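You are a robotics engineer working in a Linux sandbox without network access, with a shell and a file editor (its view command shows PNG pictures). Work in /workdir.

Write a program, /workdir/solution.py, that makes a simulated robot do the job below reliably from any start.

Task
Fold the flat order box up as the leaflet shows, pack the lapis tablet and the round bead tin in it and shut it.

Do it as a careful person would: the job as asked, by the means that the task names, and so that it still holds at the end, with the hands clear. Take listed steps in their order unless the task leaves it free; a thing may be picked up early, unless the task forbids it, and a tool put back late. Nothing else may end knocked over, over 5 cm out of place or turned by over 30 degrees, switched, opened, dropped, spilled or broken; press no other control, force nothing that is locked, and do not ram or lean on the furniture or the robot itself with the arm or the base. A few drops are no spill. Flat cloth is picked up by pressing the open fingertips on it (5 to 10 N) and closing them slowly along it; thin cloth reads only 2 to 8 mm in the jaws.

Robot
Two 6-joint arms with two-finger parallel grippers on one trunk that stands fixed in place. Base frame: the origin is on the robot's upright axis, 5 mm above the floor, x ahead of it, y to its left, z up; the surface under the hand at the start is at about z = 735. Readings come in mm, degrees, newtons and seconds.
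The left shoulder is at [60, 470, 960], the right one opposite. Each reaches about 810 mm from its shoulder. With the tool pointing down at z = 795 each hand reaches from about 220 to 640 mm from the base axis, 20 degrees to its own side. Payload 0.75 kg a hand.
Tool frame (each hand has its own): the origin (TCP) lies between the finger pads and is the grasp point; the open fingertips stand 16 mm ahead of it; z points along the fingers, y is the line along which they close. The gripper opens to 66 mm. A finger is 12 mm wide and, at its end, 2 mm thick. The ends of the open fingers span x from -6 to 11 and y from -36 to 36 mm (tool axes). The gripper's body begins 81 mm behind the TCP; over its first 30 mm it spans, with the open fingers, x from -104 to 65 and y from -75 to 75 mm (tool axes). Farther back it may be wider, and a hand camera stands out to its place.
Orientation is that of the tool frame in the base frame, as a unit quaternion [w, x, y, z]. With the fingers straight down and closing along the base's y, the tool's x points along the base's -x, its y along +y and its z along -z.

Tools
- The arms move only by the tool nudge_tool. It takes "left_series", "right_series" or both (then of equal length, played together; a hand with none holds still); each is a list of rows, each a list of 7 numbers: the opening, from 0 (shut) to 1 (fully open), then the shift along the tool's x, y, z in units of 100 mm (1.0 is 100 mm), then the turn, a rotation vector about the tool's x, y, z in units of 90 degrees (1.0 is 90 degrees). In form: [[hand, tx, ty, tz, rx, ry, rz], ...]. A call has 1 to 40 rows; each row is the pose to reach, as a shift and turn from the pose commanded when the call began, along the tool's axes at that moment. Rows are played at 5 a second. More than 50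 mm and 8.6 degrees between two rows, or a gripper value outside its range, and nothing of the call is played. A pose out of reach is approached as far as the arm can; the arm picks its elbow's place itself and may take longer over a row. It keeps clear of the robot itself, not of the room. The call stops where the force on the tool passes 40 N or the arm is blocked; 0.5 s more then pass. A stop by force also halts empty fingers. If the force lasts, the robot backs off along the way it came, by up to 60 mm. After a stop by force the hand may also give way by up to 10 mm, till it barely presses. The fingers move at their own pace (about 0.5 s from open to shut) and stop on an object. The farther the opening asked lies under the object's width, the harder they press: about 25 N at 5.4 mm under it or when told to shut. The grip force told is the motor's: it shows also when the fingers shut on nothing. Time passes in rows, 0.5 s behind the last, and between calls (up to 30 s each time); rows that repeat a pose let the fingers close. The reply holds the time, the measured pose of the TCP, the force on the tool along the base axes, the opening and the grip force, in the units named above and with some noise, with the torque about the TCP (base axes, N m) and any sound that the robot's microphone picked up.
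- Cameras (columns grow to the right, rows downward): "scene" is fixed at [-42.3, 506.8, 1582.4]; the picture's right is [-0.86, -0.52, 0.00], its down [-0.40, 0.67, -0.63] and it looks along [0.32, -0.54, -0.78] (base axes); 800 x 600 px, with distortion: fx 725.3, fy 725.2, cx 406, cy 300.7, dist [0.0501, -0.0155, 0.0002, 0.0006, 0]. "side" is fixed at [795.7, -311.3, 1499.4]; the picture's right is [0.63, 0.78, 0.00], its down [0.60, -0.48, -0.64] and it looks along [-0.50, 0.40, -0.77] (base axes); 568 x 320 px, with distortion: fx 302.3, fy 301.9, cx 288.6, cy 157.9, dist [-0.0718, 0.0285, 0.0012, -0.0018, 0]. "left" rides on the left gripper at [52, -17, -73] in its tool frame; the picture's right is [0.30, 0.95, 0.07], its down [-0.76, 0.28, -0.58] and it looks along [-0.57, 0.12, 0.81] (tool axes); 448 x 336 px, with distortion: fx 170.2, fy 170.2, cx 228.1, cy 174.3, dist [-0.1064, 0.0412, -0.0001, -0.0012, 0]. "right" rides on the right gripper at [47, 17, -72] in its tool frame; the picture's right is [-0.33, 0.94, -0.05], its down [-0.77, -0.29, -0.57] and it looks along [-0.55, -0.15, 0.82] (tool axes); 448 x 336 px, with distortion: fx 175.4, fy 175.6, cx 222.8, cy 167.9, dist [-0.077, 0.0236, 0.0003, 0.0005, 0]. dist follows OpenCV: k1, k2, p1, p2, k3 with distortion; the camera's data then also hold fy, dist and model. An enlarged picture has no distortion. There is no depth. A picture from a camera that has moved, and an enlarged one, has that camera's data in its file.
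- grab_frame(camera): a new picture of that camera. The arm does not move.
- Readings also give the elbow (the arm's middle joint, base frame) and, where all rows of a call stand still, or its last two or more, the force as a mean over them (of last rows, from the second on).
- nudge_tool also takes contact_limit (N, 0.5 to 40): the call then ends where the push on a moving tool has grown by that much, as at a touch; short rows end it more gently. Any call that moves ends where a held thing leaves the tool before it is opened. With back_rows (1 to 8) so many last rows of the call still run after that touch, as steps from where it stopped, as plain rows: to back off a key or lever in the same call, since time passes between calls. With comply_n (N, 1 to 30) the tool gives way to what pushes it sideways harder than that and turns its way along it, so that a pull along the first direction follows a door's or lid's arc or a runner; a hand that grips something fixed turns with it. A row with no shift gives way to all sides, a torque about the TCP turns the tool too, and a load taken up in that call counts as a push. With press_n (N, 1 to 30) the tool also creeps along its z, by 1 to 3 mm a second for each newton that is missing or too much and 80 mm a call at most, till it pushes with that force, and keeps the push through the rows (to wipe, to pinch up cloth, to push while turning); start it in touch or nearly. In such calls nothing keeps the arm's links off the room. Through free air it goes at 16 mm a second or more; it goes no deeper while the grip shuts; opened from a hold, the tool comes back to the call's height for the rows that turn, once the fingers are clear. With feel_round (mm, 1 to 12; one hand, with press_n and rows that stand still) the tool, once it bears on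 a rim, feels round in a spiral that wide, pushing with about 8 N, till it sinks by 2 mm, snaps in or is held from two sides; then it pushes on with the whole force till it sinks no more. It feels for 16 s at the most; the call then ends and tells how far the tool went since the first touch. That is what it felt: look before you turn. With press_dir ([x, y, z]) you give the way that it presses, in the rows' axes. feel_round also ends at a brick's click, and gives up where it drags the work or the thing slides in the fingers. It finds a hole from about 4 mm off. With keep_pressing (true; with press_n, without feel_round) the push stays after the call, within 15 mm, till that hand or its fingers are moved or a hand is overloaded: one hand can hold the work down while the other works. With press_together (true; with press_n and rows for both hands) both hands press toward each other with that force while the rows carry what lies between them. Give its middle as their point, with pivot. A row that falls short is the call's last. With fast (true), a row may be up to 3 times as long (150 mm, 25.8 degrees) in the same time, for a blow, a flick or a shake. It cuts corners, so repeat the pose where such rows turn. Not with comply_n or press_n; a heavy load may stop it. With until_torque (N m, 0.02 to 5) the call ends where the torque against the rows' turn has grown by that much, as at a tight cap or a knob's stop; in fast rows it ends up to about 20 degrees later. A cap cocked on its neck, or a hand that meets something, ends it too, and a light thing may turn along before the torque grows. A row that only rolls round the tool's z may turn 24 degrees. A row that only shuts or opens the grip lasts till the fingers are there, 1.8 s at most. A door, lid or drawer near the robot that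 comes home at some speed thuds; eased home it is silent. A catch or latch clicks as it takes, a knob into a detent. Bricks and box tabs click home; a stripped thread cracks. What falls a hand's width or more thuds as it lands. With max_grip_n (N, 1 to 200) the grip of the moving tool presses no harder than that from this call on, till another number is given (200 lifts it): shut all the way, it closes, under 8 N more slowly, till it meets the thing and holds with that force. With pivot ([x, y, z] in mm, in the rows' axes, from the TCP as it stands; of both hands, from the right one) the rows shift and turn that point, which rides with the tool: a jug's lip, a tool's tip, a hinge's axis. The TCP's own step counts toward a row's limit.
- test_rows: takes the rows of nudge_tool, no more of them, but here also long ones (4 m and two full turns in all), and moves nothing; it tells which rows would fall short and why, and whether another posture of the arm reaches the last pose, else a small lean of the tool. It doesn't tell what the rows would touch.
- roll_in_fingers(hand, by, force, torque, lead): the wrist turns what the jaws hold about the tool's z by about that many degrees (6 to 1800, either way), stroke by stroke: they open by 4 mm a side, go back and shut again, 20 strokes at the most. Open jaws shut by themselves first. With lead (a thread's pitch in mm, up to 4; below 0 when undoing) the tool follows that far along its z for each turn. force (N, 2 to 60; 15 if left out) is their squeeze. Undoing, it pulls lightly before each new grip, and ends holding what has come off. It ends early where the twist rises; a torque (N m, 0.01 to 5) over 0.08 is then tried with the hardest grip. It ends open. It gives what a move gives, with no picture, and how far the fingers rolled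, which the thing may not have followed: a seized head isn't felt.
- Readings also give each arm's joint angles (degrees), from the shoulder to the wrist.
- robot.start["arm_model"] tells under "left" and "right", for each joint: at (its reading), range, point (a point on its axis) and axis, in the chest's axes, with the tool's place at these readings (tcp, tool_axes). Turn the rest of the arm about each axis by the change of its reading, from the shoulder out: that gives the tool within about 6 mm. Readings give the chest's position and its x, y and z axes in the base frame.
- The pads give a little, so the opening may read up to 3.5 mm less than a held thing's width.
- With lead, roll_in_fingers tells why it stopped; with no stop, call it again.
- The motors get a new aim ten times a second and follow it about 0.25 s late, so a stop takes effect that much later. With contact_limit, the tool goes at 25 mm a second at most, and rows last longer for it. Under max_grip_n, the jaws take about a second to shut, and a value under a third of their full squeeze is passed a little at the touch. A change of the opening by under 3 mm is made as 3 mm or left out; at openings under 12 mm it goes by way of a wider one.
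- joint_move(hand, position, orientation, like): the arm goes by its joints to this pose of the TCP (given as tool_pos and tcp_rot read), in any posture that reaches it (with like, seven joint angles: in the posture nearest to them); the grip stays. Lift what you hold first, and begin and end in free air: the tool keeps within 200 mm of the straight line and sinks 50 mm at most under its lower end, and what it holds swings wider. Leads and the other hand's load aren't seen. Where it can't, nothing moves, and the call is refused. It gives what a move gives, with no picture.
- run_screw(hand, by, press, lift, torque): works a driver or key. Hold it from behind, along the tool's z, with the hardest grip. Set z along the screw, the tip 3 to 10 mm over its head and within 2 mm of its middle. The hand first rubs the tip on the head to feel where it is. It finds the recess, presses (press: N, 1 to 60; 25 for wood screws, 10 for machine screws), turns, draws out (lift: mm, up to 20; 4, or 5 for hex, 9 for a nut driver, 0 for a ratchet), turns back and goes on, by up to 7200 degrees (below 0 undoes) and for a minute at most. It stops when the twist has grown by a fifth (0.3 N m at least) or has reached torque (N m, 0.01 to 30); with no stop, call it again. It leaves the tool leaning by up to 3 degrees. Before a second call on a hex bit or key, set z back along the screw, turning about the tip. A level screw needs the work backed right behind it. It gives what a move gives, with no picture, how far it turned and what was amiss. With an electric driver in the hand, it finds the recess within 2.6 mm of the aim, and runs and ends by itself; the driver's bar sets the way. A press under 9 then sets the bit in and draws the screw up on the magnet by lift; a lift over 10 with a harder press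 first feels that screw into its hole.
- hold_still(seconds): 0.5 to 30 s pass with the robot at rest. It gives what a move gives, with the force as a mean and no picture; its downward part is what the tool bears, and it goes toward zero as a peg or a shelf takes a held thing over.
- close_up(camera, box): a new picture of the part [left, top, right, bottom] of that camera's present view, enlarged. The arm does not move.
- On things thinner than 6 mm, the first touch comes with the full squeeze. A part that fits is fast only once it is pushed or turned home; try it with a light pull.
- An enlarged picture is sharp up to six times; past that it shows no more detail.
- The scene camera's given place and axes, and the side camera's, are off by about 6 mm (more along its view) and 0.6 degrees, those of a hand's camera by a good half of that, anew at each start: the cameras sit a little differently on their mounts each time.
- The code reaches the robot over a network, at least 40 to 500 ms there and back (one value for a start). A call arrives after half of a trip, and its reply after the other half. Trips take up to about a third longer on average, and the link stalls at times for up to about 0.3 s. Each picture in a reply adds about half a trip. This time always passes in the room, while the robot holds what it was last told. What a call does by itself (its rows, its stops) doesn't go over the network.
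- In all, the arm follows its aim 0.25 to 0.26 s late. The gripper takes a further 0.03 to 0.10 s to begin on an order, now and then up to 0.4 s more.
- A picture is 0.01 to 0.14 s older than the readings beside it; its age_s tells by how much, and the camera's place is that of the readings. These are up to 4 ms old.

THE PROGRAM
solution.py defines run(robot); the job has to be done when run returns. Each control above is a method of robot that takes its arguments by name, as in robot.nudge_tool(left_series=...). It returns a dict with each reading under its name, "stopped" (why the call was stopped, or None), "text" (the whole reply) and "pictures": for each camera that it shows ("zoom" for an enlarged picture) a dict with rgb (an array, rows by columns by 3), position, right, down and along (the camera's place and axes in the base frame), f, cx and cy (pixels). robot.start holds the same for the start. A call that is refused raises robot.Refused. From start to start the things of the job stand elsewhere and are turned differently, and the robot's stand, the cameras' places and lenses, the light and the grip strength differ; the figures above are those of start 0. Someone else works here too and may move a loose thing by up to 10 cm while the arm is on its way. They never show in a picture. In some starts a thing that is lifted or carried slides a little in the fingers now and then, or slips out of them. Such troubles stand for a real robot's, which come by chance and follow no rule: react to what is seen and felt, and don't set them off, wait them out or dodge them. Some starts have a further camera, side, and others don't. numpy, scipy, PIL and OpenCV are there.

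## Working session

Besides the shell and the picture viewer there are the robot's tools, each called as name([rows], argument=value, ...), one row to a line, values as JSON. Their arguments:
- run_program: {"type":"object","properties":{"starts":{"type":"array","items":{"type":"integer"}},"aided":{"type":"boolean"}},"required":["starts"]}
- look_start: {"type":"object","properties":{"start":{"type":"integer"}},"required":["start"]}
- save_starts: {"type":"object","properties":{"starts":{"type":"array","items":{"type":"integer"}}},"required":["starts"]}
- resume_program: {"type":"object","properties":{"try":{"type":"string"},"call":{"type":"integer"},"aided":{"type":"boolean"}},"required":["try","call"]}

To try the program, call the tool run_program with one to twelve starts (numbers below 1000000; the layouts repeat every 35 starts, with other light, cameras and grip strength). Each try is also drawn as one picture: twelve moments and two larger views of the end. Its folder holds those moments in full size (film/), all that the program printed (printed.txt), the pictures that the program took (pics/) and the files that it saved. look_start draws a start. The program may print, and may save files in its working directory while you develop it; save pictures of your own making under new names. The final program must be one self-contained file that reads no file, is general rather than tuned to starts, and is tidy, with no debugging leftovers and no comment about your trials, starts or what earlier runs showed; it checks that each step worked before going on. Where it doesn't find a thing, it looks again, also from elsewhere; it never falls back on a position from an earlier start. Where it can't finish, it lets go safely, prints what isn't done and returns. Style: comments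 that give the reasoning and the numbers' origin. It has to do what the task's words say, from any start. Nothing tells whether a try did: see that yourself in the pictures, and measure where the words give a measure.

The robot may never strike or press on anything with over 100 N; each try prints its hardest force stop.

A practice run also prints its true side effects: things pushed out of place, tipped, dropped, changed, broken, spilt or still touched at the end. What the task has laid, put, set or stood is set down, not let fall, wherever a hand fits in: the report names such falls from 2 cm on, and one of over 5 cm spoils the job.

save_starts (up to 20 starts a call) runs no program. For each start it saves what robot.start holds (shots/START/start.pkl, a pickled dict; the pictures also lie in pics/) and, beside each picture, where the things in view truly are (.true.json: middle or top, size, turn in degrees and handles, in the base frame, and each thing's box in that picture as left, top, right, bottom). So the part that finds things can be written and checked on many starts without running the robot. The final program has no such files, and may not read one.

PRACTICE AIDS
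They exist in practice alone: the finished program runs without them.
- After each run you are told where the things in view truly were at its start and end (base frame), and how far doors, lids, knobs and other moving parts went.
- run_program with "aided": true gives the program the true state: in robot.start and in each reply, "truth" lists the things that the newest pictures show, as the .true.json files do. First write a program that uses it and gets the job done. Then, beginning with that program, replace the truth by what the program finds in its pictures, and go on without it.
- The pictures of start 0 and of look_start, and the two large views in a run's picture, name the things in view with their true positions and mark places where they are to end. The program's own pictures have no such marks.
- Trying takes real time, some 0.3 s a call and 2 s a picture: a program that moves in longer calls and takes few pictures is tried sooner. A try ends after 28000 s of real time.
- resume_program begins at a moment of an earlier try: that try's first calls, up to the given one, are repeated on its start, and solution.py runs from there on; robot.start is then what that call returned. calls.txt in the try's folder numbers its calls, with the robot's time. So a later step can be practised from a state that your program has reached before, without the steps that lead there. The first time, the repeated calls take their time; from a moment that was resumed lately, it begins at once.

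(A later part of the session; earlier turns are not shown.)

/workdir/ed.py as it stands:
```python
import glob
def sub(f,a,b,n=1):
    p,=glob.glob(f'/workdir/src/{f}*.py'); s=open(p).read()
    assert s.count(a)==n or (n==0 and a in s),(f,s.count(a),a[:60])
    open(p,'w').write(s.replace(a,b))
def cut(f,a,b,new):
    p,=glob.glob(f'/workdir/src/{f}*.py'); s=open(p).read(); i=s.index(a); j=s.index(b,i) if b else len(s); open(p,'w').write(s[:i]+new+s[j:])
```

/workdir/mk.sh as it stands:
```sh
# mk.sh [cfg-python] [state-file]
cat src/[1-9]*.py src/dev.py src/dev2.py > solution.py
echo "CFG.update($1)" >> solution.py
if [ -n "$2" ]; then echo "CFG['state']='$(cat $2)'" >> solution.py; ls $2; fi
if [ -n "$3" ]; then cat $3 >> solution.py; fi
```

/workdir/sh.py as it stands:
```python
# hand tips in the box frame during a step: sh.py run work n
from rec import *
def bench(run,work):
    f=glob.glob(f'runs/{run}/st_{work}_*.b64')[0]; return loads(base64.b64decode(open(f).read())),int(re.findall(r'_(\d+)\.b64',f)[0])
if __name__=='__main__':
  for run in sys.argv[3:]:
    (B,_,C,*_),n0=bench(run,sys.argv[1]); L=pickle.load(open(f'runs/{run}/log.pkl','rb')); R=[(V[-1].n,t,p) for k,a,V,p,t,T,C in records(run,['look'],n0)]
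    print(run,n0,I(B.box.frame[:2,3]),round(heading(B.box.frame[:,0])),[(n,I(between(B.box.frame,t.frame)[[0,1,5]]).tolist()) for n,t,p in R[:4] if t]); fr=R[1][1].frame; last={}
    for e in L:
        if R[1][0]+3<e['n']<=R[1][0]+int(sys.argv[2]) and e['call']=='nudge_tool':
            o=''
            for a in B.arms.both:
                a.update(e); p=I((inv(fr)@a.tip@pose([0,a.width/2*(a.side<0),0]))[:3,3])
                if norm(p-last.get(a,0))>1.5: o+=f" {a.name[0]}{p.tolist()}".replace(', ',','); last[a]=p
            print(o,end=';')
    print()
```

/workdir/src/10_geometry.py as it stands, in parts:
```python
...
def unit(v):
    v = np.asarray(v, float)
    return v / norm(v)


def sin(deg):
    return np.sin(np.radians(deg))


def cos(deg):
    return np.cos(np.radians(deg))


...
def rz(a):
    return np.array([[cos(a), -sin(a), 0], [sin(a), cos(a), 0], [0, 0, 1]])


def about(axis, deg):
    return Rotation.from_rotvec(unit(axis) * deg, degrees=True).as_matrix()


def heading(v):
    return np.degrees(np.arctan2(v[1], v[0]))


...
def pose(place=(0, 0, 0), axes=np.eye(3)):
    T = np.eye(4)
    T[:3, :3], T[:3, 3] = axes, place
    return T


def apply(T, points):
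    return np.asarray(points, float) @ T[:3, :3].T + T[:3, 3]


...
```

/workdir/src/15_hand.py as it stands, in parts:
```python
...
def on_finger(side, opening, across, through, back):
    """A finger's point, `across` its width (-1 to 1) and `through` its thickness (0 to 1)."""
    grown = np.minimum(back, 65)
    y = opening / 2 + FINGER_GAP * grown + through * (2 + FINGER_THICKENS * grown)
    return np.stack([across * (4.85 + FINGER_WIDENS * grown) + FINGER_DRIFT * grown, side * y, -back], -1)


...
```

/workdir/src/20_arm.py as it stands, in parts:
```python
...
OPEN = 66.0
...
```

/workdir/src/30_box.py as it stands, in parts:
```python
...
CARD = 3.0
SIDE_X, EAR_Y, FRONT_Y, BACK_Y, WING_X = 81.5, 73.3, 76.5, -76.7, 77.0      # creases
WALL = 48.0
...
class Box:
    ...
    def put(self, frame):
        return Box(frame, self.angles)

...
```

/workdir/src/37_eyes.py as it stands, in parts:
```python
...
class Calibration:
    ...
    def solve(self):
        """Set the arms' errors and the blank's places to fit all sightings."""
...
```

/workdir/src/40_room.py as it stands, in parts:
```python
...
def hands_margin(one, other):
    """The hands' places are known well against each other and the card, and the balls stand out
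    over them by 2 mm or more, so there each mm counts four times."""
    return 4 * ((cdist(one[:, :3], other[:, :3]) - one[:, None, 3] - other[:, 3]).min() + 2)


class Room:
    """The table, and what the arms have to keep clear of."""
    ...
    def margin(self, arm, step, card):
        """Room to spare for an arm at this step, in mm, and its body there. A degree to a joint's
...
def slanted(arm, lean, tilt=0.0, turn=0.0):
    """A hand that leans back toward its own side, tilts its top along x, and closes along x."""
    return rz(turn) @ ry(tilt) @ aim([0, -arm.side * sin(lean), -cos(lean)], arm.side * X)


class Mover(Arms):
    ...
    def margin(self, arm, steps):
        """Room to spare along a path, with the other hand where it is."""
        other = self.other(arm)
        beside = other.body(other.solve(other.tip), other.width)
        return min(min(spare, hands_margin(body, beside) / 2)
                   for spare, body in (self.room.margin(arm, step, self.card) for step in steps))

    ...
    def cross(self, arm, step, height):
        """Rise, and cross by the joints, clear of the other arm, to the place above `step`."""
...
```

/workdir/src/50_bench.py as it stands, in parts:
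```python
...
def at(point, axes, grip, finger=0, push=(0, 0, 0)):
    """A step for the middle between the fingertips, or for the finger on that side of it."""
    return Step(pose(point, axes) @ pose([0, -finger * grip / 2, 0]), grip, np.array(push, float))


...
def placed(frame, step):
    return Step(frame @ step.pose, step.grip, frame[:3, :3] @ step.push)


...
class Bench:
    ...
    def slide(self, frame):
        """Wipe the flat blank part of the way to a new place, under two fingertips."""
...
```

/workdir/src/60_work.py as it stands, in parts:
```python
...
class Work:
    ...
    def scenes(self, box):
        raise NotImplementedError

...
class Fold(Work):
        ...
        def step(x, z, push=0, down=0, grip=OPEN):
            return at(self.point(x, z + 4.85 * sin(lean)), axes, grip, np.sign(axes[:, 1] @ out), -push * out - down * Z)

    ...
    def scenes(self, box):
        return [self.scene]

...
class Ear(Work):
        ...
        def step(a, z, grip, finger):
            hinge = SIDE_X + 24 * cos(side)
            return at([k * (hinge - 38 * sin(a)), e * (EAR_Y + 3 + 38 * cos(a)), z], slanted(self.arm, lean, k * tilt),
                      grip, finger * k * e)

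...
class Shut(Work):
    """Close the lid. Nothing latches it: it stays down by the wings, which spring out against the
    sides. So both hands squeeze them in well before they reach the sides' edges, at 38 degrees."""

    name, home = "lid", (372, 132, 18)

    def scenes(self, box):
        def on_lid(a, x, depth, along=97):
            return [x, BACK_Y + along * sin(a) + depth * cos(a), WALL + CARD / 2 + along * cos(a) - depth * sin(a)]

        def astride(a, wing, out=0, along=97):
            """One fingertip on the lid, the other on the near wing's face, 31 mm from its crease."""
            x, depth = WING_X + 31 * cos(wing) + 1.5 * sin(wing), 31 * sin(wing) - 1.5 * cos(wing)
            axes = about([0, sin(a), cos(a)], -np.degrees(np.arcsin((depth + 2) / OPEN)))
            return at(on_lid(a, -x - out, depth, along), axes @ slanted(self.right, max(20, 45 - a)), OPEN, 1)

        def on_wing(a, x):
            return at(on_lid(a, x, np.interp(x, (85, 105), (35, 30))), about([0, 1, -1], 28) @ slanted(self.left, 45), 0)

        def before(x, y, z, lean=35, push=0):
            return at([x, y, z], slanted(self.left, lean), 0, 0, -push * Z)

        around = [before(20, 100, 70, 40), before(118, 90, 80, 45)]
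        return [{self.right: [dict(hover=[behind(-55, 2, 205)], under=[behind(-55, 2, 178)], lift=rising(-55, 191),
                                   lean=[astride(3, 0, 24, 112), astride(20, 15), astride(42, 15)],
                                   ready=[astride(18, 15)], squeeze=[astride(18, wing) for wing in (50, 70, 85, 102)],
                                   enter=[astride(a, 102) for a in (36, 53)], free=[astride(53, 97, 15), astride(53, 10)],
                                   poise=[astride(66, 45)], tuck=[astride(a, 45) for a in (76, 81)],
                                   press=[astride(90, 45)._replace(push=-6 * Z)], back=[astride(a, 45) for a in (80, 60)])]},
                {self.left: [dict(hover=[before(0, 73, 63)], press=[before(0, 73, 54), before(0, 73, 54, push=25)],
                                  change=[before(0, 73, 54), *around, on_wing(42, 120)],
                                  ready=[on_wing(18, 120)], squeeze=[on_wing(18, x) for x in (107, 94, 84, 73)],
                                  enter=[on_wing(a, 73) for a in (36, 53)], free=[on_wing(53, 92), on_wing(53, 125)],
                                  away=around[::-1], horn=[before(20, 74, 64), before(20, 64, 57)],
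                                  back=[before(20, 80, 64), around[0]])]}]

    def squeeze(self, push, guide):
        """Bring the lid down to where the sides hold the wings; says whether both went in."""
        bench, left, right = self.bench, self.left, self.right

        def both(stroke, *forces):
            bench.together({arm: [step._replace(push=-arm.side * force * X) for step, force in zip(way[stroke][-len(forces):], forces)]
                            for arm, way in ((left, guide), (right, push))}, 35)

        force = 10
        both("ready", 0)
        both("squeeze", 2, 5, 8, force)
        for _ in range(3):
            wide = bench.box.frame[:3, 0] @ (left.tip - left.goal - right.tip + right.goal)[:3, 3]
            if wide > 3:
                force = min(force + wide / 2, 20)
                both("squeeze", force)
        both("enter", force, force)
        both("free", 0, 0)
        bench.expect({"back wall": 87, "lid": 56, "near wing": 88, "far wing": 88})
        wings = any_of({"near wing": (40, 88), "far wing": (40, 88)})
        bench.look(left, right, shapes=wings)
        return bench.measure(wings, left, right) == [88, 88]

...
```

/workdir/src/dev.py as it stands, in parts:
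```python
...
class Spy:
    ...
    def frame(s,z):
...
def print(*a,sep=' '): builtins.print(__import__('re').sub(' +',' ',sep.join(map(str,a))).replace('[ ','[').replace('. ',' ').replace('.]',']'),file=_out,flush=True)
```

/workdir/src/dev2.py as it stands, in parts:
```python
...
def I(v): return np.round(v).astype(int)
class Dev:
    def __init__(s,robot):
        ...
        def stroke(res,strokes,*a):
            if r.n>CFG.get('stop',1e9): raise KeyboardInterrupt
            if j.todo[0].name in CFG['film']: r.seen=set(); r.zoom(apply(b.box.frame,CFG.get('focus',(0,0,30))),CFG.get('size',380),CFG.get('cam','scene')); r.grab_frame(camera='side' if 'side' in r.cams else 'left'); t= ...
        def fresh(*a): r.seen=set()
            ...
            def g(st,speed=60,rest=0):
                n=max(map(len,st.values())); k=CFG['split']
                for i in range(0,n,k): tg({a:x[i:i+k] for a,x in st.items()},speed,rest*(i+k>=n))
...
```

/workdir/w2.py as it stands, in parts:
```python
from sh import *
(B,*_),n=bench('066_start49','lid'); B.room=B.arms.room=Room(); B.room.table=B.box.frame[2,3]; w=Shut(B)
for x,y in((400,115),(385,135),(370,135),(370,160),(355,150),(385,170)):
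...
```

```bash
cd /workdir && export OMP_NUM_THREADS=1 OPENBLAS_NUM_THREADS=1 && cp -r src old/src_run67 && python3 - <<'E'
from ed import *
cut('60','''        def on_lid(a, x, depth, along=97):''','''        def before(x, y, z''','''        def on_lid(a, x, depth, along):
            return [x, BACK_Y + along * sin(a) + depth * cos(a), WALL + CARD / 2 + along * cos(a) - depth * sin(a)]

        def astride(a, wing, out=0, along=97):
            """One fingertip on the lid, the other finger across the near wing's edge. As the wing
            turns, the hand rolls about that finger's border, so that the edge need not slide."""
            x, depth = WING_X + 40 * cos(wing) + 3 + out, 46 * sin(wing)
            axes = about([0, sin(a - 27), cos(a - 27)], -np.degrees(np.arcsin((depth + 2) / OPEN / cos(27))))
            return at(on_lid(a, -x, depth, along), axes @ slanted(self.right, max(18, 45 - a)), OPEN, 1)

        def on_wing(a, wing, out=0):
            """The flank of the shut fingers across the far wing's edge, overhanging it a little."""
            axes = about([0, sin(18), cos(18)], 10) @ about([0, 1, -1], 23) @ slanted(self.left, 45)
            return at(on_lid(a, WING_X + 40 * cos(wing) + 5 + out, 40 * sin(wing) - 10 + a / 10, 80), axes @ np.eye(3), 0)

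''')
cut('60','''                                   lean=[astride(3, 0, 24, 112)''','''                                  away=around''','''                                   lean=[astride(3, 0, 12, 112), astride(20, 8, -12), astride(42, 8, -12, 101)],
                                   ready=[astride(18, 8, -5), astride(18, 28, 5)], squeeze=[astride(18, wing) for wing in turned],
                                   enter=[astride(a, 100) for a in (36, 52)], free=[astride(52, 100, 17), astride(52, 8, -12)],
                                   poise=[astride(66, 25, -14, 106)], tuck=[astride(a, 25, -14, 106) for a in (76, 81)],
                                   press=[astride(90, 25, -14, 106)._replace(push=-6 * Z)],
                                   back=[astride(a, 25, -14, 106) for a in (80, 60)])]},
                {self.left: [dict(hover=[before(0, 73, 63)], press=[before(0, 73, 54), before(0, 73, 54, push=25)],
                                  change=[before(0, 73, 54), *around, on_wing(42, 45, 15)],
                                  ready=[on_wing(18, 45, 12)] * 2, squeeze=[on_wing(18, wing) for wing in turned],
                                  enter=[on_wing(a, 100) for a in (36, 52)], free=[on_wing(52, 100, out) for out in (17, 50)],
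''')
sub('60','''        around = [before''','''        turned = (45, 62, 80, 100)
        around = [before''')
sub('60',' @ np.eye(3), 0)',', 0)')
sub('60','''        force = 10
        both("ready", 0)
        both("squeeze", 2, 5, 8, force)''','''        force = 11
        both("ready", 0, 0)
        both("squeeze", 0, 4, 7, force)''')
E
cat > w3.py <<'E'
from sh import *
(B,*_),n=bench('066_start49','lid'); B.room=B.arms.room=Room(); B.room.table=B.box.frame[2,3]; w=Shut(B)
b=B.box.put(pose([*Shut.home[:2],B.room.table],rz(Shut.home[2])))
sr,sl=w.scenes(b); R=sr[B.right][0]; L=sl[B.left][0]
for k,aa in(('ready',(18,18)),('squeeze',(18,)*4),('enter',(36,52)),('free',(52,52))):
  for r,l,a in zip(R[k],L[k],aa):
    M=np.array([X,[0,sin(a),cos(a)],[0,cos(a),-sin(a)]]); o=np.array([0,BACK_Y,49.5])
    f=lambda T,p:(apply(T,p)-o)@M.T
    c=[f(r.pose,on_finger(1,66,s,0,np.array([0,30.]))) for s in(1,-1)]; c=max(c,key=lambda c:c[0,2]); d=c[1]-c[0]
    lid=f(r.pose,on_finger(-1,66,0,0,np.array([0.])))[0]
    P=[f(l.pose,on_finger(-1,0,s,1,np.array([0,40.]))) for s in(1,-1)]; n=unit(np.cross(P[0][1]-P[0][0],P[1][1]-P[0][0]))
    (mr,br),(ml,bl)=[B.room.margin(x,placed(b.frame,s),np.zeros((0,3))) for x,s in((B.right,r),(B.left,l))]
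    print(k,a,'R',I(c[0]),'hook',I(heading([-d[2],-d[0]])),'lid',I(lid),'L',I(P[0][0]),I(P[0][1]),I(P[1][1]),I(n*100),'m',I([mr,ml,hands_margin(br,bl)]))
E
python3 w3.py; python3 w2.py
```

```text
ready 18 R [-114  100   10] hook 11 lid [-49  93  -2] L [120  78  24] [115 114  51] [120 128  23] [-98   0 -18] m [ 20  20 487]
ready 18 R [-118  100   25] hook 10 lid [-60  85  -2] L [120  78  24] [115 114  51] [120 128  23] [-98   0 -18] m [ 20  20 549]
squeeze 18 R [-106  100   35] hook 8 lid [-55  79  -2] L [108  78  24] [103 114  51] [108 128  23] [-98   0 -18] m [ 20  20 444]
squeeze 18 R [-95 100  43] hook 6 lid [-53  75  -2] L [98 78 31] [ 93 114  58] [ 98 128  30] [-98   0 -18] m [ 20  20 390]
squeeze 18 R [-83 100  47] hook 5 lid [-48  73  -2] L [86 78 35] [ 81 114  62] [ 86 128  34] [-98   0 -18] m [ 20  20 335]
squeeze 18 R [-69 100  47] hook 5 lid [-34  73  -2] L [72 78 35] [ 68 114  62] [ 72 128  34] [-98   0 -18] m [ 20  20 267]
enter 36 R [-70 100  47] hook 19 lid [-34  73  -2] L [72 80 38] [ 68 122  52] [ 72 127  21] [-98  -6 -17] m [ 20  20 261]
enter 52 R [-70 101  46] hook 33 lid [-34  73  -2] L [72 81 39] [ 68 125  41] [ 72 121  10] [-98 -10 -14] m [ 20  20 360]
free 52 R [-87 101  46] hook 33 lid [-51  73  -2] L [89 81 39] [ 85 125  41] [ 89 121  10] [-98 -10 -14] m [ 20  20 480]
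free 52 R [-107  102    8] hook 11 lid [-42  93  -2] L [122  81  39] [118 125  41] [122 121  10] [-98 -10 -14] m [ 20  20 456]
(400, 115) -10:-27/-29 0:-27/12 10:18/20 20:20/20 30:20/8
(385, 135) -10:-27/3 0:-27/20 10:6/20 20:20/20 30:20/9
(370, 135) -10:-27/11 0:-27/20 10:10/20 20:20/20 30:20/7
(370, 160) -10:-27/16 0:-27/20 10:-27/20 20:4/20 30:6/12
(355, 150) -10:-27/20 0:-27/20 10:-1/20 20:10/20 30:15/8
(385, 170) -10:-27/10 0:-27/20 10:-27/20 20:-27/20 30:-27/16
```

```bash
cd /workdir && export OMP_NUM_THREADS=1 OPENBLAS_NUM_THREADS=1 && python3 - <<'E'
from ed import *
sub('60','''46 * sin(wing)
            axes = about([0, sin(a - 27), cos(a - 27)], -np.degrees(np.arcsin((depth + 2) / OPEN / cos(27))))''','''45 * sin(wing)
            border = 15 + a / 3     # its slope against the lid
            axes = about([0, sin(a - border), cos(a - border)], -np.degrees(np.arcsin((depth + 2) / OPEN / cos(border))))''')
E
python3 w3.py | cut -d'L' -f1; cat > w4.py <<'E'
from sh import *
(B,*_),n=bench('066_start49','lid'); B.room=B.arms.room=Room(); B.room.table=B.box.frame[2,3]; w=Shut(B)
for x,y,t in eval(sys.argv[1]):
  b=B.box.put(pose([x,y,B.room.table],rz(t))); print(x,y,t)
  for s in w.scenes(b):
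    (arm,(way,)),=s.items()
    m=sorted((B.room.margin(arm,placed(b.frame,st),np.zeros((0,3)))[0],k,i) for k,v in way.items() for i,st in enumerate(v))
    for v,k,i in m[:2]:
        if v<20: print('  ',arm.name,k,i,round(v),I(arm.solve(b.frame@way[k][i].pose)))
E
python3 w4.py "[(372,132,0),(372,132,10),(372,132,30),(372,90,0),(372,90,8),(372,90,28),(390,60,5),(390,60,25)]"
```

```text
ready 18 R [-114  100   10] hook 13 lid [-49  94  -2] 
ready 18 R [-119  100   24] hook 15 lid [-59  88  -2] 
squeeze 18 R [-106  100   35] hook 17 lid [-53  84  -2] 
squeeze 18 R [-96 100  42] hook 18 lid [-50  81  -2] 
squeeze 18 R [-84 100  46] hook 19 lid [-43  79  -2] 
squeeze 18 R [-70 100  46] hook 19 lid [-30  79  -2] 
enter 36 R [-70 100  46] hook 19 lid [-32  73  -2] 
enter 52 R [-70 101  45] hook 27 lid [-36  68  -2] 
free 52 R [-87 101  45] hook 27 lid [-53  68  -2] 
free 52 R [-107  102    8] hook 10 lid [-42  92  -2] 
372 132 0
   right enter 1 -28 [ 76  73  12 -29  85  37]
   right free 0 -28 [ 77  73  12 -29  85  38]
372 132 10
   right enter 1 11 [ 75  60  38 -28  68  33]
   right press 0 13 [ 74  56  52 -19  50  -1]
372 132 30
   left hover 0 7 [-38  10 137 -91  12 109]
   left change 0 8 [ -38   12  137 -100   12  118]
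372 90 0
   right press 0 10 [ 74  52  60 -25  49  13]
372 90 8
   right press 0 12 [ 73  48  68 -23  42   5]
372 90 28
   left change 0 4 [-43  15 131 -89  11 105]
   left press 0 4 [-43  15 131 -89  11 105]
390 60 5
   left ready 0 14 [-28  58  44 -52  75  68]
   left ready 1 14 [-28  58  44 -52  75  68]
390 60 25
   left change 0 9 [-43  20 123 -70  13  88]
   left press 0 9 [-43  20 123 -70  13  88]
```

```bash
cd /workdir && python3 - <<'E'
from ed import *
sub('60','(372, 132, 18)','(375, 112, 16)')
sub('dev2','''            if j.todo[0].name in CFG['film']:''','''            if j.todo[0].name in CFG['film'] and len(strokes)>=CFG.get('hands',1):''')
sub('dev2','''n=max(map(len,st.values())); k=CFG['split']''','''n=max(map(len,st.values())); k=CFG['split'] if len(st)>=CFG.get('hands',1) else 99''')
E
bash mk.sh "fix=0,film=['lid'],split=1,hands=2,finger=1,focus=(0,0,80),size=330" runs/066_start1/st_lid_705.b64
```

```text
runs/066_start1/st_lid_705.b64
```

resume_program(try="066_start1", call=705, aided=true)

```text
start 1: the program ran to its end; ended at 1203 s after 180 calls; force stops 0; side effects: none; picture: runs/068_start1/film.png
truly, at the start (base frame, mm): flat order box middle [481.0, -258.0, 739.0], turned 162.0 degrees; lapis tablet middle [558.0, -57.0, 746.0], turned -32.0 degrees; flat order box inside top [480.0, -260.0, 740.0], turned 162.0 degrees; round bead tin middle [342.0, 140.0, 746.0], turned 107.0 degrees; flat order box right side middle [380.0, -226.0, 739.0], turned to -0.0 degrees (shut 90.0, open 0.0); flat order box right front ear middle [412.0, -128.0, 739.0], turned to -0.0 degrees (shut 90.0, open 0.0); flat order box right back ear middle [350.0, -321.0, 739.0], turned to 0.0 degrees (shut 90.0, open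 0.0); flat order box front wall middle [512.0, -162.0, 739.0], turned to -0.0 degrees (shut 90.0, open 0.0); flat order box back wall middle [450.0, -354.0, 739.0], turned to -0.0 degrees (shut 90.0, open 0.0); flat order box wall top middle [520.0, -136.0, 739.0], turned to -0.0 degrees (shut 90.0, open 0.0); flat order box inner wall middle [528.0, -111.0, 739.0], turned to 0.0 degrees (shut 90.0, open 0.0); flat order box right lid wing middle [329.0, -419.0, 739.0], turned to 0.0 degrees (shut 90.0, open 0.0); flat order box left side middle [581.0, -291.0, 739.0], turned to -0.0 degrees (shut 90.0, open 0.0); flat order box lid middle [421.0, -445.0, 739.0], turned to 0.0 degrees (shut 90.0, open 0.0); flat order box left front ear middle [613.0, -193.0, 739.0], turned to -0.0 degrees (shut 90.0, open 0.0); flat order box left back ear middle [551.0, -386.0, 739.0], turned to 0.0 degrees (shut 90.0, open 0.0)
truly, at the end (base frame, mm): flat order box middle [366.0, 140.0, 739.0], turned -156.0 degrees; lapis tablet middle [341.0, 124.0, 749.0], turned -69.0 degrees; round bead tin middle [405.0, 146.0, 749.0], turned 129.0 degrees; flat order box wall top middle [336.0, 207.0, 788.0], turned to 80.1 degrees (shut 90.0, open 0.0); flat order box front wall middle [335.0, 210.0, 763.0], turned to 89.5 degrees (shut 90.0, open 0.0); flat order box inner wall middle [338.0, 204.0, 764.0], turned to 98.9 degrees (shut 90.0, open 0.0); flat order box lid middle [369.0, 135.0, 785.0], turned to 92.9 degrees (shut 90.0, open 0.0); flat order box left lid wing middle [439.0, 169.0, 767.0], turned to 87.7 degrees (shut 90.0, open 0.0); flat order box left side middle [441.0, 174.0, 763.0], turned to 89.4 degrees (shut 90.0, open 0.0); flat order box right lid wing middle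 [297.0, 105.0, 767.0], turned to 87.9 degrees (shut 90.0, open 0.0); flat order box right side middle [292.0, 107.0, 763.0], turned to 90.5 degrees (shut 90.0, open 0.0); flat order box left back ear middle [446.0, 97.0, 763.0], turned to 93.2 degrees (shut 90.0, open 0.0); flat order box back wall middle [398.0, 70.0, 763.0], turned to 88.4 degrees (shut 90.0, open 0.0); flat order box right back ear middle [346.0, 53.0, 763.0], turned to 94.3 degrees (shut 90.0, open 0.0)
truly, parts that move: flat order box right side turns from 90 (shut) to 0 (open) degrees: -0 at the start, -0 to 91 on the way, 90.5 at the end; flat order box right front ear turns from 90 (shut) to 0 (open) degrees: -0 at the start, -0 to 89.9 on the way, 89.6 at the end; flat order box right back ear turns from 90 (shut) to 0 (open) degrees: 0 at the start, 0 to 116.5 on the way, 94.3 at the end; flat order box front wall turns from 90 (shut) to 0 (open) degrees: -0 at the start, -0 to 89.5 on the way, 89.5 at the end; flat order box back wall turns from 90 (shut) to 0 (open) degrees: -0 at the start, -0 to 90.6 on the way, 88.4 at the end; flat order box wall top turns from 90 (shut) to 0 (open) degrees: -0 at the start, -0 to 80.1 on the way, 80.1 at the end; flat order box inner wall turns from 90 (shut) to 0 (open) degrees: 0 at the start, 0 to 98.9 on the way, 98.9 at the end; flat order box right lid wing turns from 90 (shut) to 0 (open) degrees: 0 at the start, 0 to 115.3 on the way, 87.9 at the end
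```

```bash
cd /workdir && cat runs/068*/out.txt | cut -c1-170 | head -40
```

```text
 730 Rs89 Ls89 Rf90 Lf90 Rb94 Lb93 F90 T80 I99 Bk83 Lid30 Rw48 Lw52 Fl86 [-2 -1 0] |l[126 -32 120] e[2 0 2] w0 F[-4 2 0] |r[-113 -39 141] e[-1 1 2] w66 F[5 9 0]
 733 [-2 -1 0] |l[126 -33 120] e[1 -1 1] w0 F[-2 1 0] |r[-117 -27 135] e[1 -1 1] w66 F[6 8 -1]
 736 [-2 -1 0] |l[115 -32 119] e[3 0 0] w0 F[10 -3 -3] |r[-107 -16 132] e[-1 -1 2] w66 F[-4 -8 1]
 739 Rw66 Lw59 [0 1 -1] |l[102 -28 117] e[1 -3 1] w0 F[8 -3 -3] |r[-97 -12 131] e[2 -1 2] w66 F[-6 -8 0]
 742 Rw87 Lw87 [1 1 -1] |l[85 -24 116] e[-3 -3 1] w0 F[11 -3 -4] |r[-82 -10 130] e[6 -2 4] w66 F[-6 -11 0]
 745 Rw110 Lw107 [0 3 -3] |l[71 -25 116] e[-5 -3 1] w0 F[12 -3 -1] |r[-67 -12 132] e[5 -1 5] w66 F[-8 -8 1]
 748 Bk77 Lid45 Rw115 [0 3 -3] |l[68 -5 92] e[-8 -3 -2] w0 F[4 1 4] |r[-60 3 110] e[13 -7 10] w66 F[-7 -12 2]
 751 Rb106 Lid58 Lw110 [-1 2 -3] |l[68 8 69] e[-8 -2 -1] w0 F[4 2 3] |r[-56 15 89] e[16 -7 16] w66 F[-5 -13 5]
 754 Rb94 Rw105 Lw84 [-21 10 2] |l[114 -7 69] e[1 0 -1] w0 F[-6 2 2] |r[-62 18 84] e[6 -2 11] w66 F[5 11 2]
 757 Bk85 Lid46 Rw80 Lw63 [-22 32 12] |l[140 -56 69] e[1 0 -1] w0 F[-9 2 2] |r[-90 -10 106] e[0 -1 3] w66 F[-6 -11 0]
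783 Lid FAILED: Bk47 Lid29 Rw56 Lw55 !Lw88/63 m88/65,88/63 e3
791 Lid FAILED: 
 834 Bk75 Lid40 [-2 0 -1] |l[126 -32 120] e[1 0 1] w0 F[-5 1 -1] |r[-112 -42 139] e[-1 0 1] w66 F[6 9 -1]
 837 [-2 0 -1] |l[126 -32 120] e[1 0 2] w0 F[-5 3 0] |r[-118 -27 136] e[0 1 2] w66 F[6 8 0]
 840 [-2 0 -1] |l[114 -33 120] e[2 -1 1] w0 F[10 -4 -2] |r[-106 -17 134] e[-1 1 3] w66 F[-4 -7 1]
 843 Rw72 Lw61 [-2 0 -1] |l[101 -27 118] e[-2 -2 1] w0 F[10 -3 -3] |r[-94 -11 131] e[3 -1 3] w66 F[-4 -8 0]
 846 Rw94 Lw84 [-2 0 -1] |l[86 -24 115] e[-5 -3 1] w0 F[10 -2 -4] |r[-80 -9 130] e[5 -4 4] w66 F[-6 -9 0]
 849 Rw115 Lw107 [-3 1 -2] |l[72 -24 116] e[-6 -4 1] w0 F[11 -1 1] |r[-64 -10 131] e[6 -2 4] w66 F[-10 -10 0]
 852 Bk72 Lid56 [-2 1 -2] |l[71 -4 93] e[-7 -3 -1] w0 F[4 0 2] |r[-61 8 108] e[10 -5 7] w66 F[-8 -12 1]
 855 Rb116 Bk77 [-2 1 -2] |l[70 8 69] e[-7 -1 -2] w0 F[3 3 3] |r[-55 20 89] e[16 -5 16] w66 F[-5 -12 4]
 858 Rb94 Bk81 Rw104 Lw85 [-20 7 4] |l[112 -7 70] e[0 1 0] w0 F[-7 2 2] |r[-63 24 83] e[5 -1 10] w66 F[5 11 2]
 861 Bk87 Lid50 Rw88 [-19 21 12] |l[139 -42 71] e[1 1 0] w0 F[-8 2 2] |r[-90 1 106] e[0 0 3] w66 F[-6 -10 0]
883 Lid: Lid93 to[402 118]14 m88/88,88/84 
end 1203 s cpu 15
```

```bash
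cd /workdir && export OMP_NUM_THREADS=1 OPENBLAS_NUM_THREADS=1 && python3 - <<'E'
from ed import *
sub('60','border = 15 + a / 3 ','border = 22 + a / 5 ')
sub('60','slanted(self.right, max(18, 45 - a)), OPEN, 1)','slanted(self.right, np.interp(a, (0, 18, 52, 80), (45, 27, 10, 20))), OPEN, 1)')
cut('60','''                                   enter=[astride(a, 100)''','''                {self.left''','''                                   enter=[pressing(a, turned[-1]) for a in (36, 52)],
                                   free=[pressing(54, turned[-1], 18), pressing(56, 8, -12, 75)],
                                   poise=[astride(68, 25, -14, 96)], tuck=[astride(a, 25, -14, 108) for a in (77, 82)],
                                   press=[pressing(90, 25, -14, 112)], back=[astride(a, 25, -14, 112) for a in (80, 60)])]},
''')
sub('60','''        def on_wing(a, wing''','''        def pressing(a, *more):
            return astride(a, *more)._replace(push=6 * (cos(a) * Y - sin(a) * Z))

        def on_wing(a, wing''')
sub('60','turned = (45, 62, 80, 100)','turned = (45, 60, 76, 92)')
sub('60','''enter=[on_wing(a, 100) for a in (36, 52)], free=[on_wing(52, 100, out) for out in (17, 50)],''','''enter=[on_wing(a, turned[-1]) for a in (36, 52)], free=[on_wing(54, turned[-1], out) for out in (25, 50)],''')
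sub('60','''push=-arm.side * force * X)''','''push=step.push - arm.side * force * X)''')
sub('60','''        force = 11
''','''        force = 8
''')
sub('60','''0, 4, 7, force)''','''0, 3, 6, force)''')
E
python3 w3.py | cut -d'L' -f1 | tail -5; python3 w4.py "[(375,112,6),(375,112,16),(398,120,14),(375,90,8),(375,90,16),(375,90,24),(375,70,8),(375,70,24)]"
```

```text
squeeze 18 R [-75 100  47] hook 8 lid [-38  74  -2] 
enter 36 R [-75 100  46] hook 15 lid [-40  71  -2] 
enter 52 R [-75 100  46] hook 20 lid [-43  67  -2] 
free 52 R [-93  99  49] hook 23 lid [-61  67   0] 
free 52 R [-107   79   14] hook 10 lid [-42  70   3] 
375 112 6
   right enter 1 -28 [ 74  72  12 -24  89  30]
   right free 0 3 [ 76  64  29 -26  81  36]
375 112 16
   right enter 1 18 [ 73  56  43 -23  71  26]
398 120 14
   right enter 1 -3 [ 71  66  24 -22  79  23]
   right free 0 12 [ 73  59  38 -25  73  28]
375 90 8
   right press 0 17 [ 72  48  68 -21  39   0]
   right enter 1 20 [ 73  55  44 -24  73  34]
375 90 16
375 90 24
   left change 0 12 [-41  16 129 -82  14 103]
   left press 0 12 [-41  16 129 -82  14 103]
375 70 8
   right press 0 17 [ 71  45  75 -22  36   1]
375 70 24
   left change 0 9 [-43  18 126 -77  13  96]
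   left press 0 9 [-43  18 126 -77  13  96]
```

```bash
cd /workdir && python3 - <<'E'
from ed import *
sub('60','(375, 112, 16)','(375, 90, 16)')
E
bash mk.sh "fix=0,replan=1,film=['lid'],split=1,hands=2,finger=1,focus=(0,0,80),size=330" runs/066_start1/st_lid_705.b64
```

```text
runs/066_start1/st_lid_705.b64
```

resume_program(try="066_start1", call=705, aided=true)

```text
start 1: the program ran to its end; ended at 1145 s after 135 calls; force stops 1, the hardest at 45 N; side effects: none; picture: runs/069_start1/film.png
truly, at the start (base frame, mm): flat order box middle [481.0, -258.0, 739.0], turned 162.0 degrees; lapis tablet middle [558.0, -57.0, 746.0], turned -32.0 degrees; flat order box inside top [480.0, -260.0, 740.0], turned 162.0 degrees; round bead tin middle [342.0, 140.0, 746.0], turned 107.0 degrees; flat order box right side middle [380.0, -226.0, 739.0], turned to -0.0 degrees (shut 90.0, open 0.0); flat order box right front ear middle [412.0, -128.0, 739.0], turned to -0.0 degrees (shut 90.0, open 0.0); flat order box right back ear middle [350.0, -321.0, 739.0], turned to 0.0 degrees (shut 90.0, open 0.0); flat order box front wall middle [512.0, -162.0, 739.0], turned to -0.0 degrees (shut 90.0, open 0.0); flat order box back wall middle [450.0, -354.0, 739.0], turned to -0.0 degrees (shut 90.0, open 0.0); flat order box wall top middle [520.0, -136.0, 739.0], turned to -0.0 degrees (shut 90.0, open 0.0); flat order box inner wall middle [528.0, -111.0, 739.0], turned to 0.0 degrees (shut 90.0, open 0.0); flat order box right lid wing middle [329.0, -419.0, 739.0], turned to 0.0 degrees (shut 90.0, open 0.0); flat order box left side middle [581.0, -291.0, 739.0], turned to -0.0 degrees (shut 90.0, open 0.0); flat order box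 lid middle [421.0, -445.0, 739.0], turned to 0.0 degrees (shut 90.0, open 0.0); flat order box left front ear middle [613.0, -193.0, 739.0], turned to -0.0 degrees (shut 90.0, open 0.0); flat order box left back ear middle [551.0, -386.0, 739.0], turned to 0.0 degrees (shut 90.0, open 0.0)
truly, at the end (base frame, mm): flat order box lid flap middle [403.0, 156.0, 797.0], turned to -69.7 degrees (shut 90.0, open 0.0); flat order box wall top middle [403.0, 157.0, 788.0], turned to 80.5 degrees (shut 90.0, open 0.0); flat order box front wall middle [403.0, 161.0, 763.0], turned to 89.4 degrees (shut 90.0, open 0.0); flat order box inner wall middle [404.0, 154.0, 764.0], turned to 98.5 degrees (shut 90.0, open 0.0); flat order box right side middle [334.0, 72.0, 763.0], turned to 90.5 degrees (shut 90.0, open 0.0); flat order box lid middle [415.0, 78.0, 783.0], turned to 95.6 degrees (shut 90.0, open 0.0); flat order box left side middle [495.0, 97.0, 763.0], turned to 89.9 degrees (shut 90.0, open 0.0); flat order box left lid wing middle [492.0, 91.0, 765.0], turned to 87.8 degrees (shut 90.0, open 0.0); flat order box back wall middle [426.0, 8.0, 763.0], turned to 87.5 degrees (shut 90.0, open 0.0)
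truly, parts that move: flat order box right side turns from 90 (shut) to 0 (open) degrees: -0 at the start, -0 to 91.6 on the way, 90.5 at the end; flat order box right front ear turns from 90 (shut) to 0 (open) degrees: -0 at the start, -0 to 89.9 on the way, 89.6 at the end; flat order box right back ear turns from 90 (shut) to 0 (open) degrees: 0 at the start, 0 to 94.1 on the way, 89.4 at the end; flat order box front wall turns from 90 (shut) to 0 (open) degrees: -0 at the start, -0 to 89.5 on the way, 89.4 at the end; flat order box back wall turns from 90 (shut) to 0 (open) degrees: -0 at the start, -0 to 90.7 on the way, 87.5 at the end; flat order box wall top turns from 90 (shut) to 0 (open) degrees: -0 at the start, -0 to 80.5 on the way, 80.5 at the end; flat order box inner wall turns from 90 (shut) to 0 (open) degrees: 0 at the start, 0 to 98.9 on the way, 98.5 at the end; flat order box right lid wing turns from 90 (shut) to 0 (open) degrees: 0 at the start, 0 to 99.9 on the way, 87.9 at the end
```

```bash
cd /workdir && cat runs/069*/out.txt | cut -c1-170 | head -40
```

```text
 732 Rs89 Ls89 Rf90 Lf90 Rb94 Lb93 F90 T80 I99 Bk83 Lid30 Rw48 Lw52 Fl86 [-2 -1 0] |l[125 -32 122] e[1 0 3] w0 F[-6 2 0] |r[-112 -40 140] e[0 0 1] w66 F[6 8 -1]
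 735 [-2 -1 0] |l[125 -32 122] e[1 0 3] w0 F[-5 2 0] |r[-117 -27 136] e[1 -1 2] w66 F[7 8 -1]
 738 [-1 1 -1] |l[113 -33 121] e[1 -1 2] w0 F[10 -3 -3] |r[-107 -17 132] e[0 1 2] w66 F[-1 -3 2]
 741 Rw64 Lw59 [1 1 -1] |l[102 -29 118] e[1 -2 2] w0 F[10 -4 -3] |r[-99 -13 131] e[2 -1 2] w66 F[-5 -9 0]
 744 Rw80 Lw82 [1 1 -1] |l[88 -25 117] e[-3 -3 2] w0 F[10 -2 -4] |r[-88 -11 130] e[3 -3 3] w66 F[-6 -8 2]
 747 Rw99 Lw99 [1 1 -1] |l[76 -24 116] e[-4 -3 2] w0 F[11 -3 0] |r[-76 -9 129] e[4 -3 3] w66 F[-8 -9 0]
 750 Lid42 [0 -1 -3] |l[76 0 92] e[-5 -1 -1] w0 F[3 2 4] |r[-74 13 106] e[6 -1 6] w66 F[-4 -11 3]
 753 Lid55 Lw103 [-1 -3 -5] |l[75 17 67] e[-5 -1 -3] w0 F[5 2 0] |r[-73 24 81] e[7 -1 8] w66 F[-5 -13 5]
 756 Bk88 Rw86 Lw86 [-9 -4 -7] |l[113 26 67] e[0 -1 0] w0 F[-8 1 2] |r[-89 23 73] e[1 2 4] w66 F[6 12 0]
 759 Lid58 [-7 -2 -8] |l[136 28 67] e[0 -1 0] w0 F[-8 2 3] |r[-104 -18 84] e[-5 5 -1] w66 F[-7 -13 3]
780 Lid FAILED: Lid84 Fl55 m88/86,88/86 !Fl90/55 
787 Lid FAILED: !Fl90/55 e4
795 look err [-0.2 7 -0 ]
 # 797 stopped in row 1 (left hand): the force on the tool passed its limit at 45 N (the readings are from after the stop); the commanded
838 Lid: Rb89 Lid96 Fl-70 !Fl90/55 !Fl90/-70 to[413 99]13 !Fl90/-70 !Fl90/-70 !Fl90/-70 e7
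end 1145 s cpu 17
```

```bash
cd /workdir && python3 - <<'E'
from ed import *
sub('dev2',''' and len(strokes)>=CFG.get('hands',1):''',''' and len(strokes)>=CFG.get('hands',1) and r.n>CFG.get('begin',0):''')
sub('dev2','''if len(st)>=CFG.get('hands',1) else 99''','''if len(st)>=CFG.get('hands',1) and r.n>=CFG.get('begin',0) else 99''')
E
bash mk.sh "fix=0,replan=1,film=['lid'],split=1,begin=731,stop=775,finger=-1,focus=(0,50,50),size=260,cam='side'" runs/066_start1/st_lid_705.b64
```

```text
runs/066_start1/st_lid_705.b64
```

resume_program(try="066_start1", call=705, aided=true)

```text
start 1: the program ran to its end; ended at 1055 s after 71 calls; force stops 0; side effects: order box lid is still touched; order box flap is still touched; picture: runs/070_start1/film.png
truly, at the start (base frame, mm): flat order box middle [481.0, -258.0, 739.0], turned 162.0 degrees; lapis tablet middle [558.0, -57.0, 746.0], turned -32.0 degrees; flat order box inside top [480.0, -260.0, 740.0], turned 162.0 degrees; round bead tin middle [342.0, 140.0, 746.0], turned 107.0 degrees; flat order box right side middle [380.0, -226.0, 739.0], turned to -0.0 degrees (shut 90.0, open 0.0); flat order box right front ear middle [412.0, -128.0, 739.0], turned to -0.0 degrees (shut 90.0, open 0.0); flat order box right back ear middle [350.0, -321.0, 739.0], turned to 0.0 degrees (shut 90.0, open 0.0); flat order box front wall middle [512.0, -162.0, 739.0], turned to -0.0 degrees (shut 90.0, open 0.0); flat order box back wall middle [450.0, -354.0, 739.0], turned to -0.0 degrees (shut 90.0, open 0.0); flat order box wall top middle [520.0, -136.0, 739.0], turned to -0.0 degrees (shut 90.0, open 0.0); flat order box inner wall middle [528.0, -111.0, 739.0], turned to 0.0 degrees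 (shut 90.0, open 0.0); flat order box right lid wing middle [329.0, -419.0, 739.0], turned to 0.0 degrees (shut 90.0, open 0.0); flat order box left side middle [581.0, -291.0, 739.0], turned to -0.0 degrees (shut 90.0, open 0.0); flat order box lid middle [421.0, -445.0, 739.0], turned to 0.0 degrees (shut 90.0, open 0.0); flat order box left front ear middle [613.0, -193.0, 739.0], turned to -0.0 degrees (shut 90.0, open 0.0); flat order box left back ear middle [551.0, -386.0, 739.0], turned to 0.0 degrees (shut 90.0, open 0.0)
truly, at the end (base frame, mm): flat order box middle [390.0, 133.0, 739.0], turned -178.0 degrees; lapis tablet middle [362.0, 129.0, 749.0], turned -88.0 degrees; round bead tin middle [427.0, 130.0, 749.0], turned 111.0 degrees; flat order box right lid wing middle [313.0, 129.0, 803.0], turned to 86.6 degrees (shut 90.0, open 0.0); flat order box lid flap middle [388.0, 194.0, 831.0], turned to 91.3 degrees (shut 90.0, open 0.0); flat order box wall top middle [388.0, 207.0, 788.0], turned to 80.1 degrees (shut 90.0, open 0.0); flat order box inner wall middle [388.0, 203.0, 764.0], turned to 98.9 degrees (shut 90.0, open 0.0); flat order box front wall middle [387.0, 210.0, 763.0], turned to 89.5 degrees (shut 90.0, open 0.0); flat order box right side middle [308.0, 130.0, 763.0], turned to 88.6 degrees (shut 90.0, open 0.0); flat order box left front ear middle [440.0, 209.0, 764.0], turned to 89.6 degrees (shut 90.0, open 0.0); flat order box lid middle [391.0, 122.0, 818.0], turned to 63.5 degrees (shut 90.0, open 0.0); flat order box right back ear middle [338.0, 60.0, 763.0], turned to 94.1 degrees (shut 90.0, open 0.0); flat order box left lid wing middle [469.0, 135.0, 803.0], turned to 86.7 degrees (shut 90.0, open 0.0); flat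 order box back wall middle [394.0, 57.0, 763.0], turned to 90.6 degrees (shut 90.0, open 0.0); flat order box left side middle [472.0, 137.0, 763.0], turned to 88.7 degrees (shut 90.0, open 0.0); flat order box left back ear middle [448.0, 64.0, 763.0], turned to 93.0 degrees (shut 90.0, open 0.0)
truly, parts that move: flat order box right side turns from 90 (shut) to 0 (open) degrees: -0 at the start, -0 to 88.7 on the way, 88.6 at the end; flat order box right front ear turns from 90 (shut) to 0 (open) degrees: -0 at the start, -0 to 89.9 on the way, 89.7 at the end; flat order box right back ear turns from 90 (shut) to 0 (open) degrees: 0 at the start, 0 to 94.1 on the way, 94.1 at the end; flat order box front wall turns from 90 (shut) to 0 (open) degrees: -0 at the start, -0 to 89.5 on the way, 89.5 at the end; flat order box back wall turns from 90 (shut) to 0 (open) degrees: -0 at the start, -0 to 90.7 on the way, 90.6 at the end; flat order box wall top turns from 90 (shut) to 0 (open) degrees: -0 at the start, -0 to 80.1 on the way, 80.1 at the end; flat order box inner wall turns from 90 (shut) to 0 (open) degrees: 0 at the start, 0 to 98.9 on the way, 98.9 at the end; flat order box right lid wing turns from 90 (shut) to 0 (open) degrees: 0 at the start, 0 to 98.6 on the way, 86.6 at the end
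```

```bash
cd /workdir && cat runs/070*/out.txt | cut -c1-170 | head -40; ls runs/070*/pics | grep zoom.png | tr '\n' ' '
```

```text
 734 Rs89 Ls89 Rf90 Lf90 Rb94 Lb93 F90 T80 I99 Bk84 Lid42 Rw98 Lw101 Fl85 [1 -1 -3] |l[75 1 93] e[-4 -2 -1] w0 F[4 2 2] |r[-34 -39 113] e[6 -1 6] w66 F[-6 -10 3]
 737 Lid55 [0 -4 -6] |l[75 19 67] e[-4 0 -3] w0 F[5 2 1] |r[-34 -24 100] e[7 0 9] w66 F[-5 -13 5]
 740 Bk89 Rw86 Lw86 [-9 -5 -7] |l[113 27 68] e[1 0 1] w0 F[-7 2 2] |r[-51 -24 91] e[-1 1 2] w66 F[6 13 0]
 743 Lid58 [-5 -2 -8] |l[134 29 67] e[1 0 0] w0 F[-7 1 2] |r[-41 -19 88] e[-6 5 -1] w66 F[-7 -11 2]
 754 [-1 -1 0] |l[121 90 81] e[2 -1 3] w0 F[7 -1 -2]
 757 [-1 -1 0] |l[23 101 70] e[2 0 1] w0 F[5 -1 -4]
 760 Lid62 [0 10 -3] |r[-39 -15 84] e[2 0 3] w66 F[-3 -12 2]
 763 Fl101 [0 10 -3] |l[18 67 61] e[1 2 -2] w0 F[-5 4 3]
 766 Fl115 [0 10 -3] |l[19 56 56] e[1 1 0] w0 F[-4 4 3]
 769 Fl128 [2 21 -5] |r[-39 -13 82] e[4 -1 10] w66 F[-2 -4 10]
 772 [2 21 -5] |r[-39 -12 81] e[5 -1 17] w66 F[1 1 7]
 775 Fl116 [2 23 -5] |l[14 58 63] e[1 0 0] w0 F[5 -2 -6]
end 1055 s cpu 3
762_zoom.png 763_zoom.png 764_zoom.png 772_zoom.png 773_zoom.png 774_zoom.png 787_zoom.png 790_zoom.png 794_zoom.png 797_zoom.png 801_zoom.png 802_zoom.png 803_zoom.png 804_zoom.png 805_zoom.png 806_zoom.png 808_zoom.png 811_zoom.png 814_zoom.png 817_zoom.png 820_zoom.png 823_zoom.png 826_zoom.png 829_zoom.png 
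```

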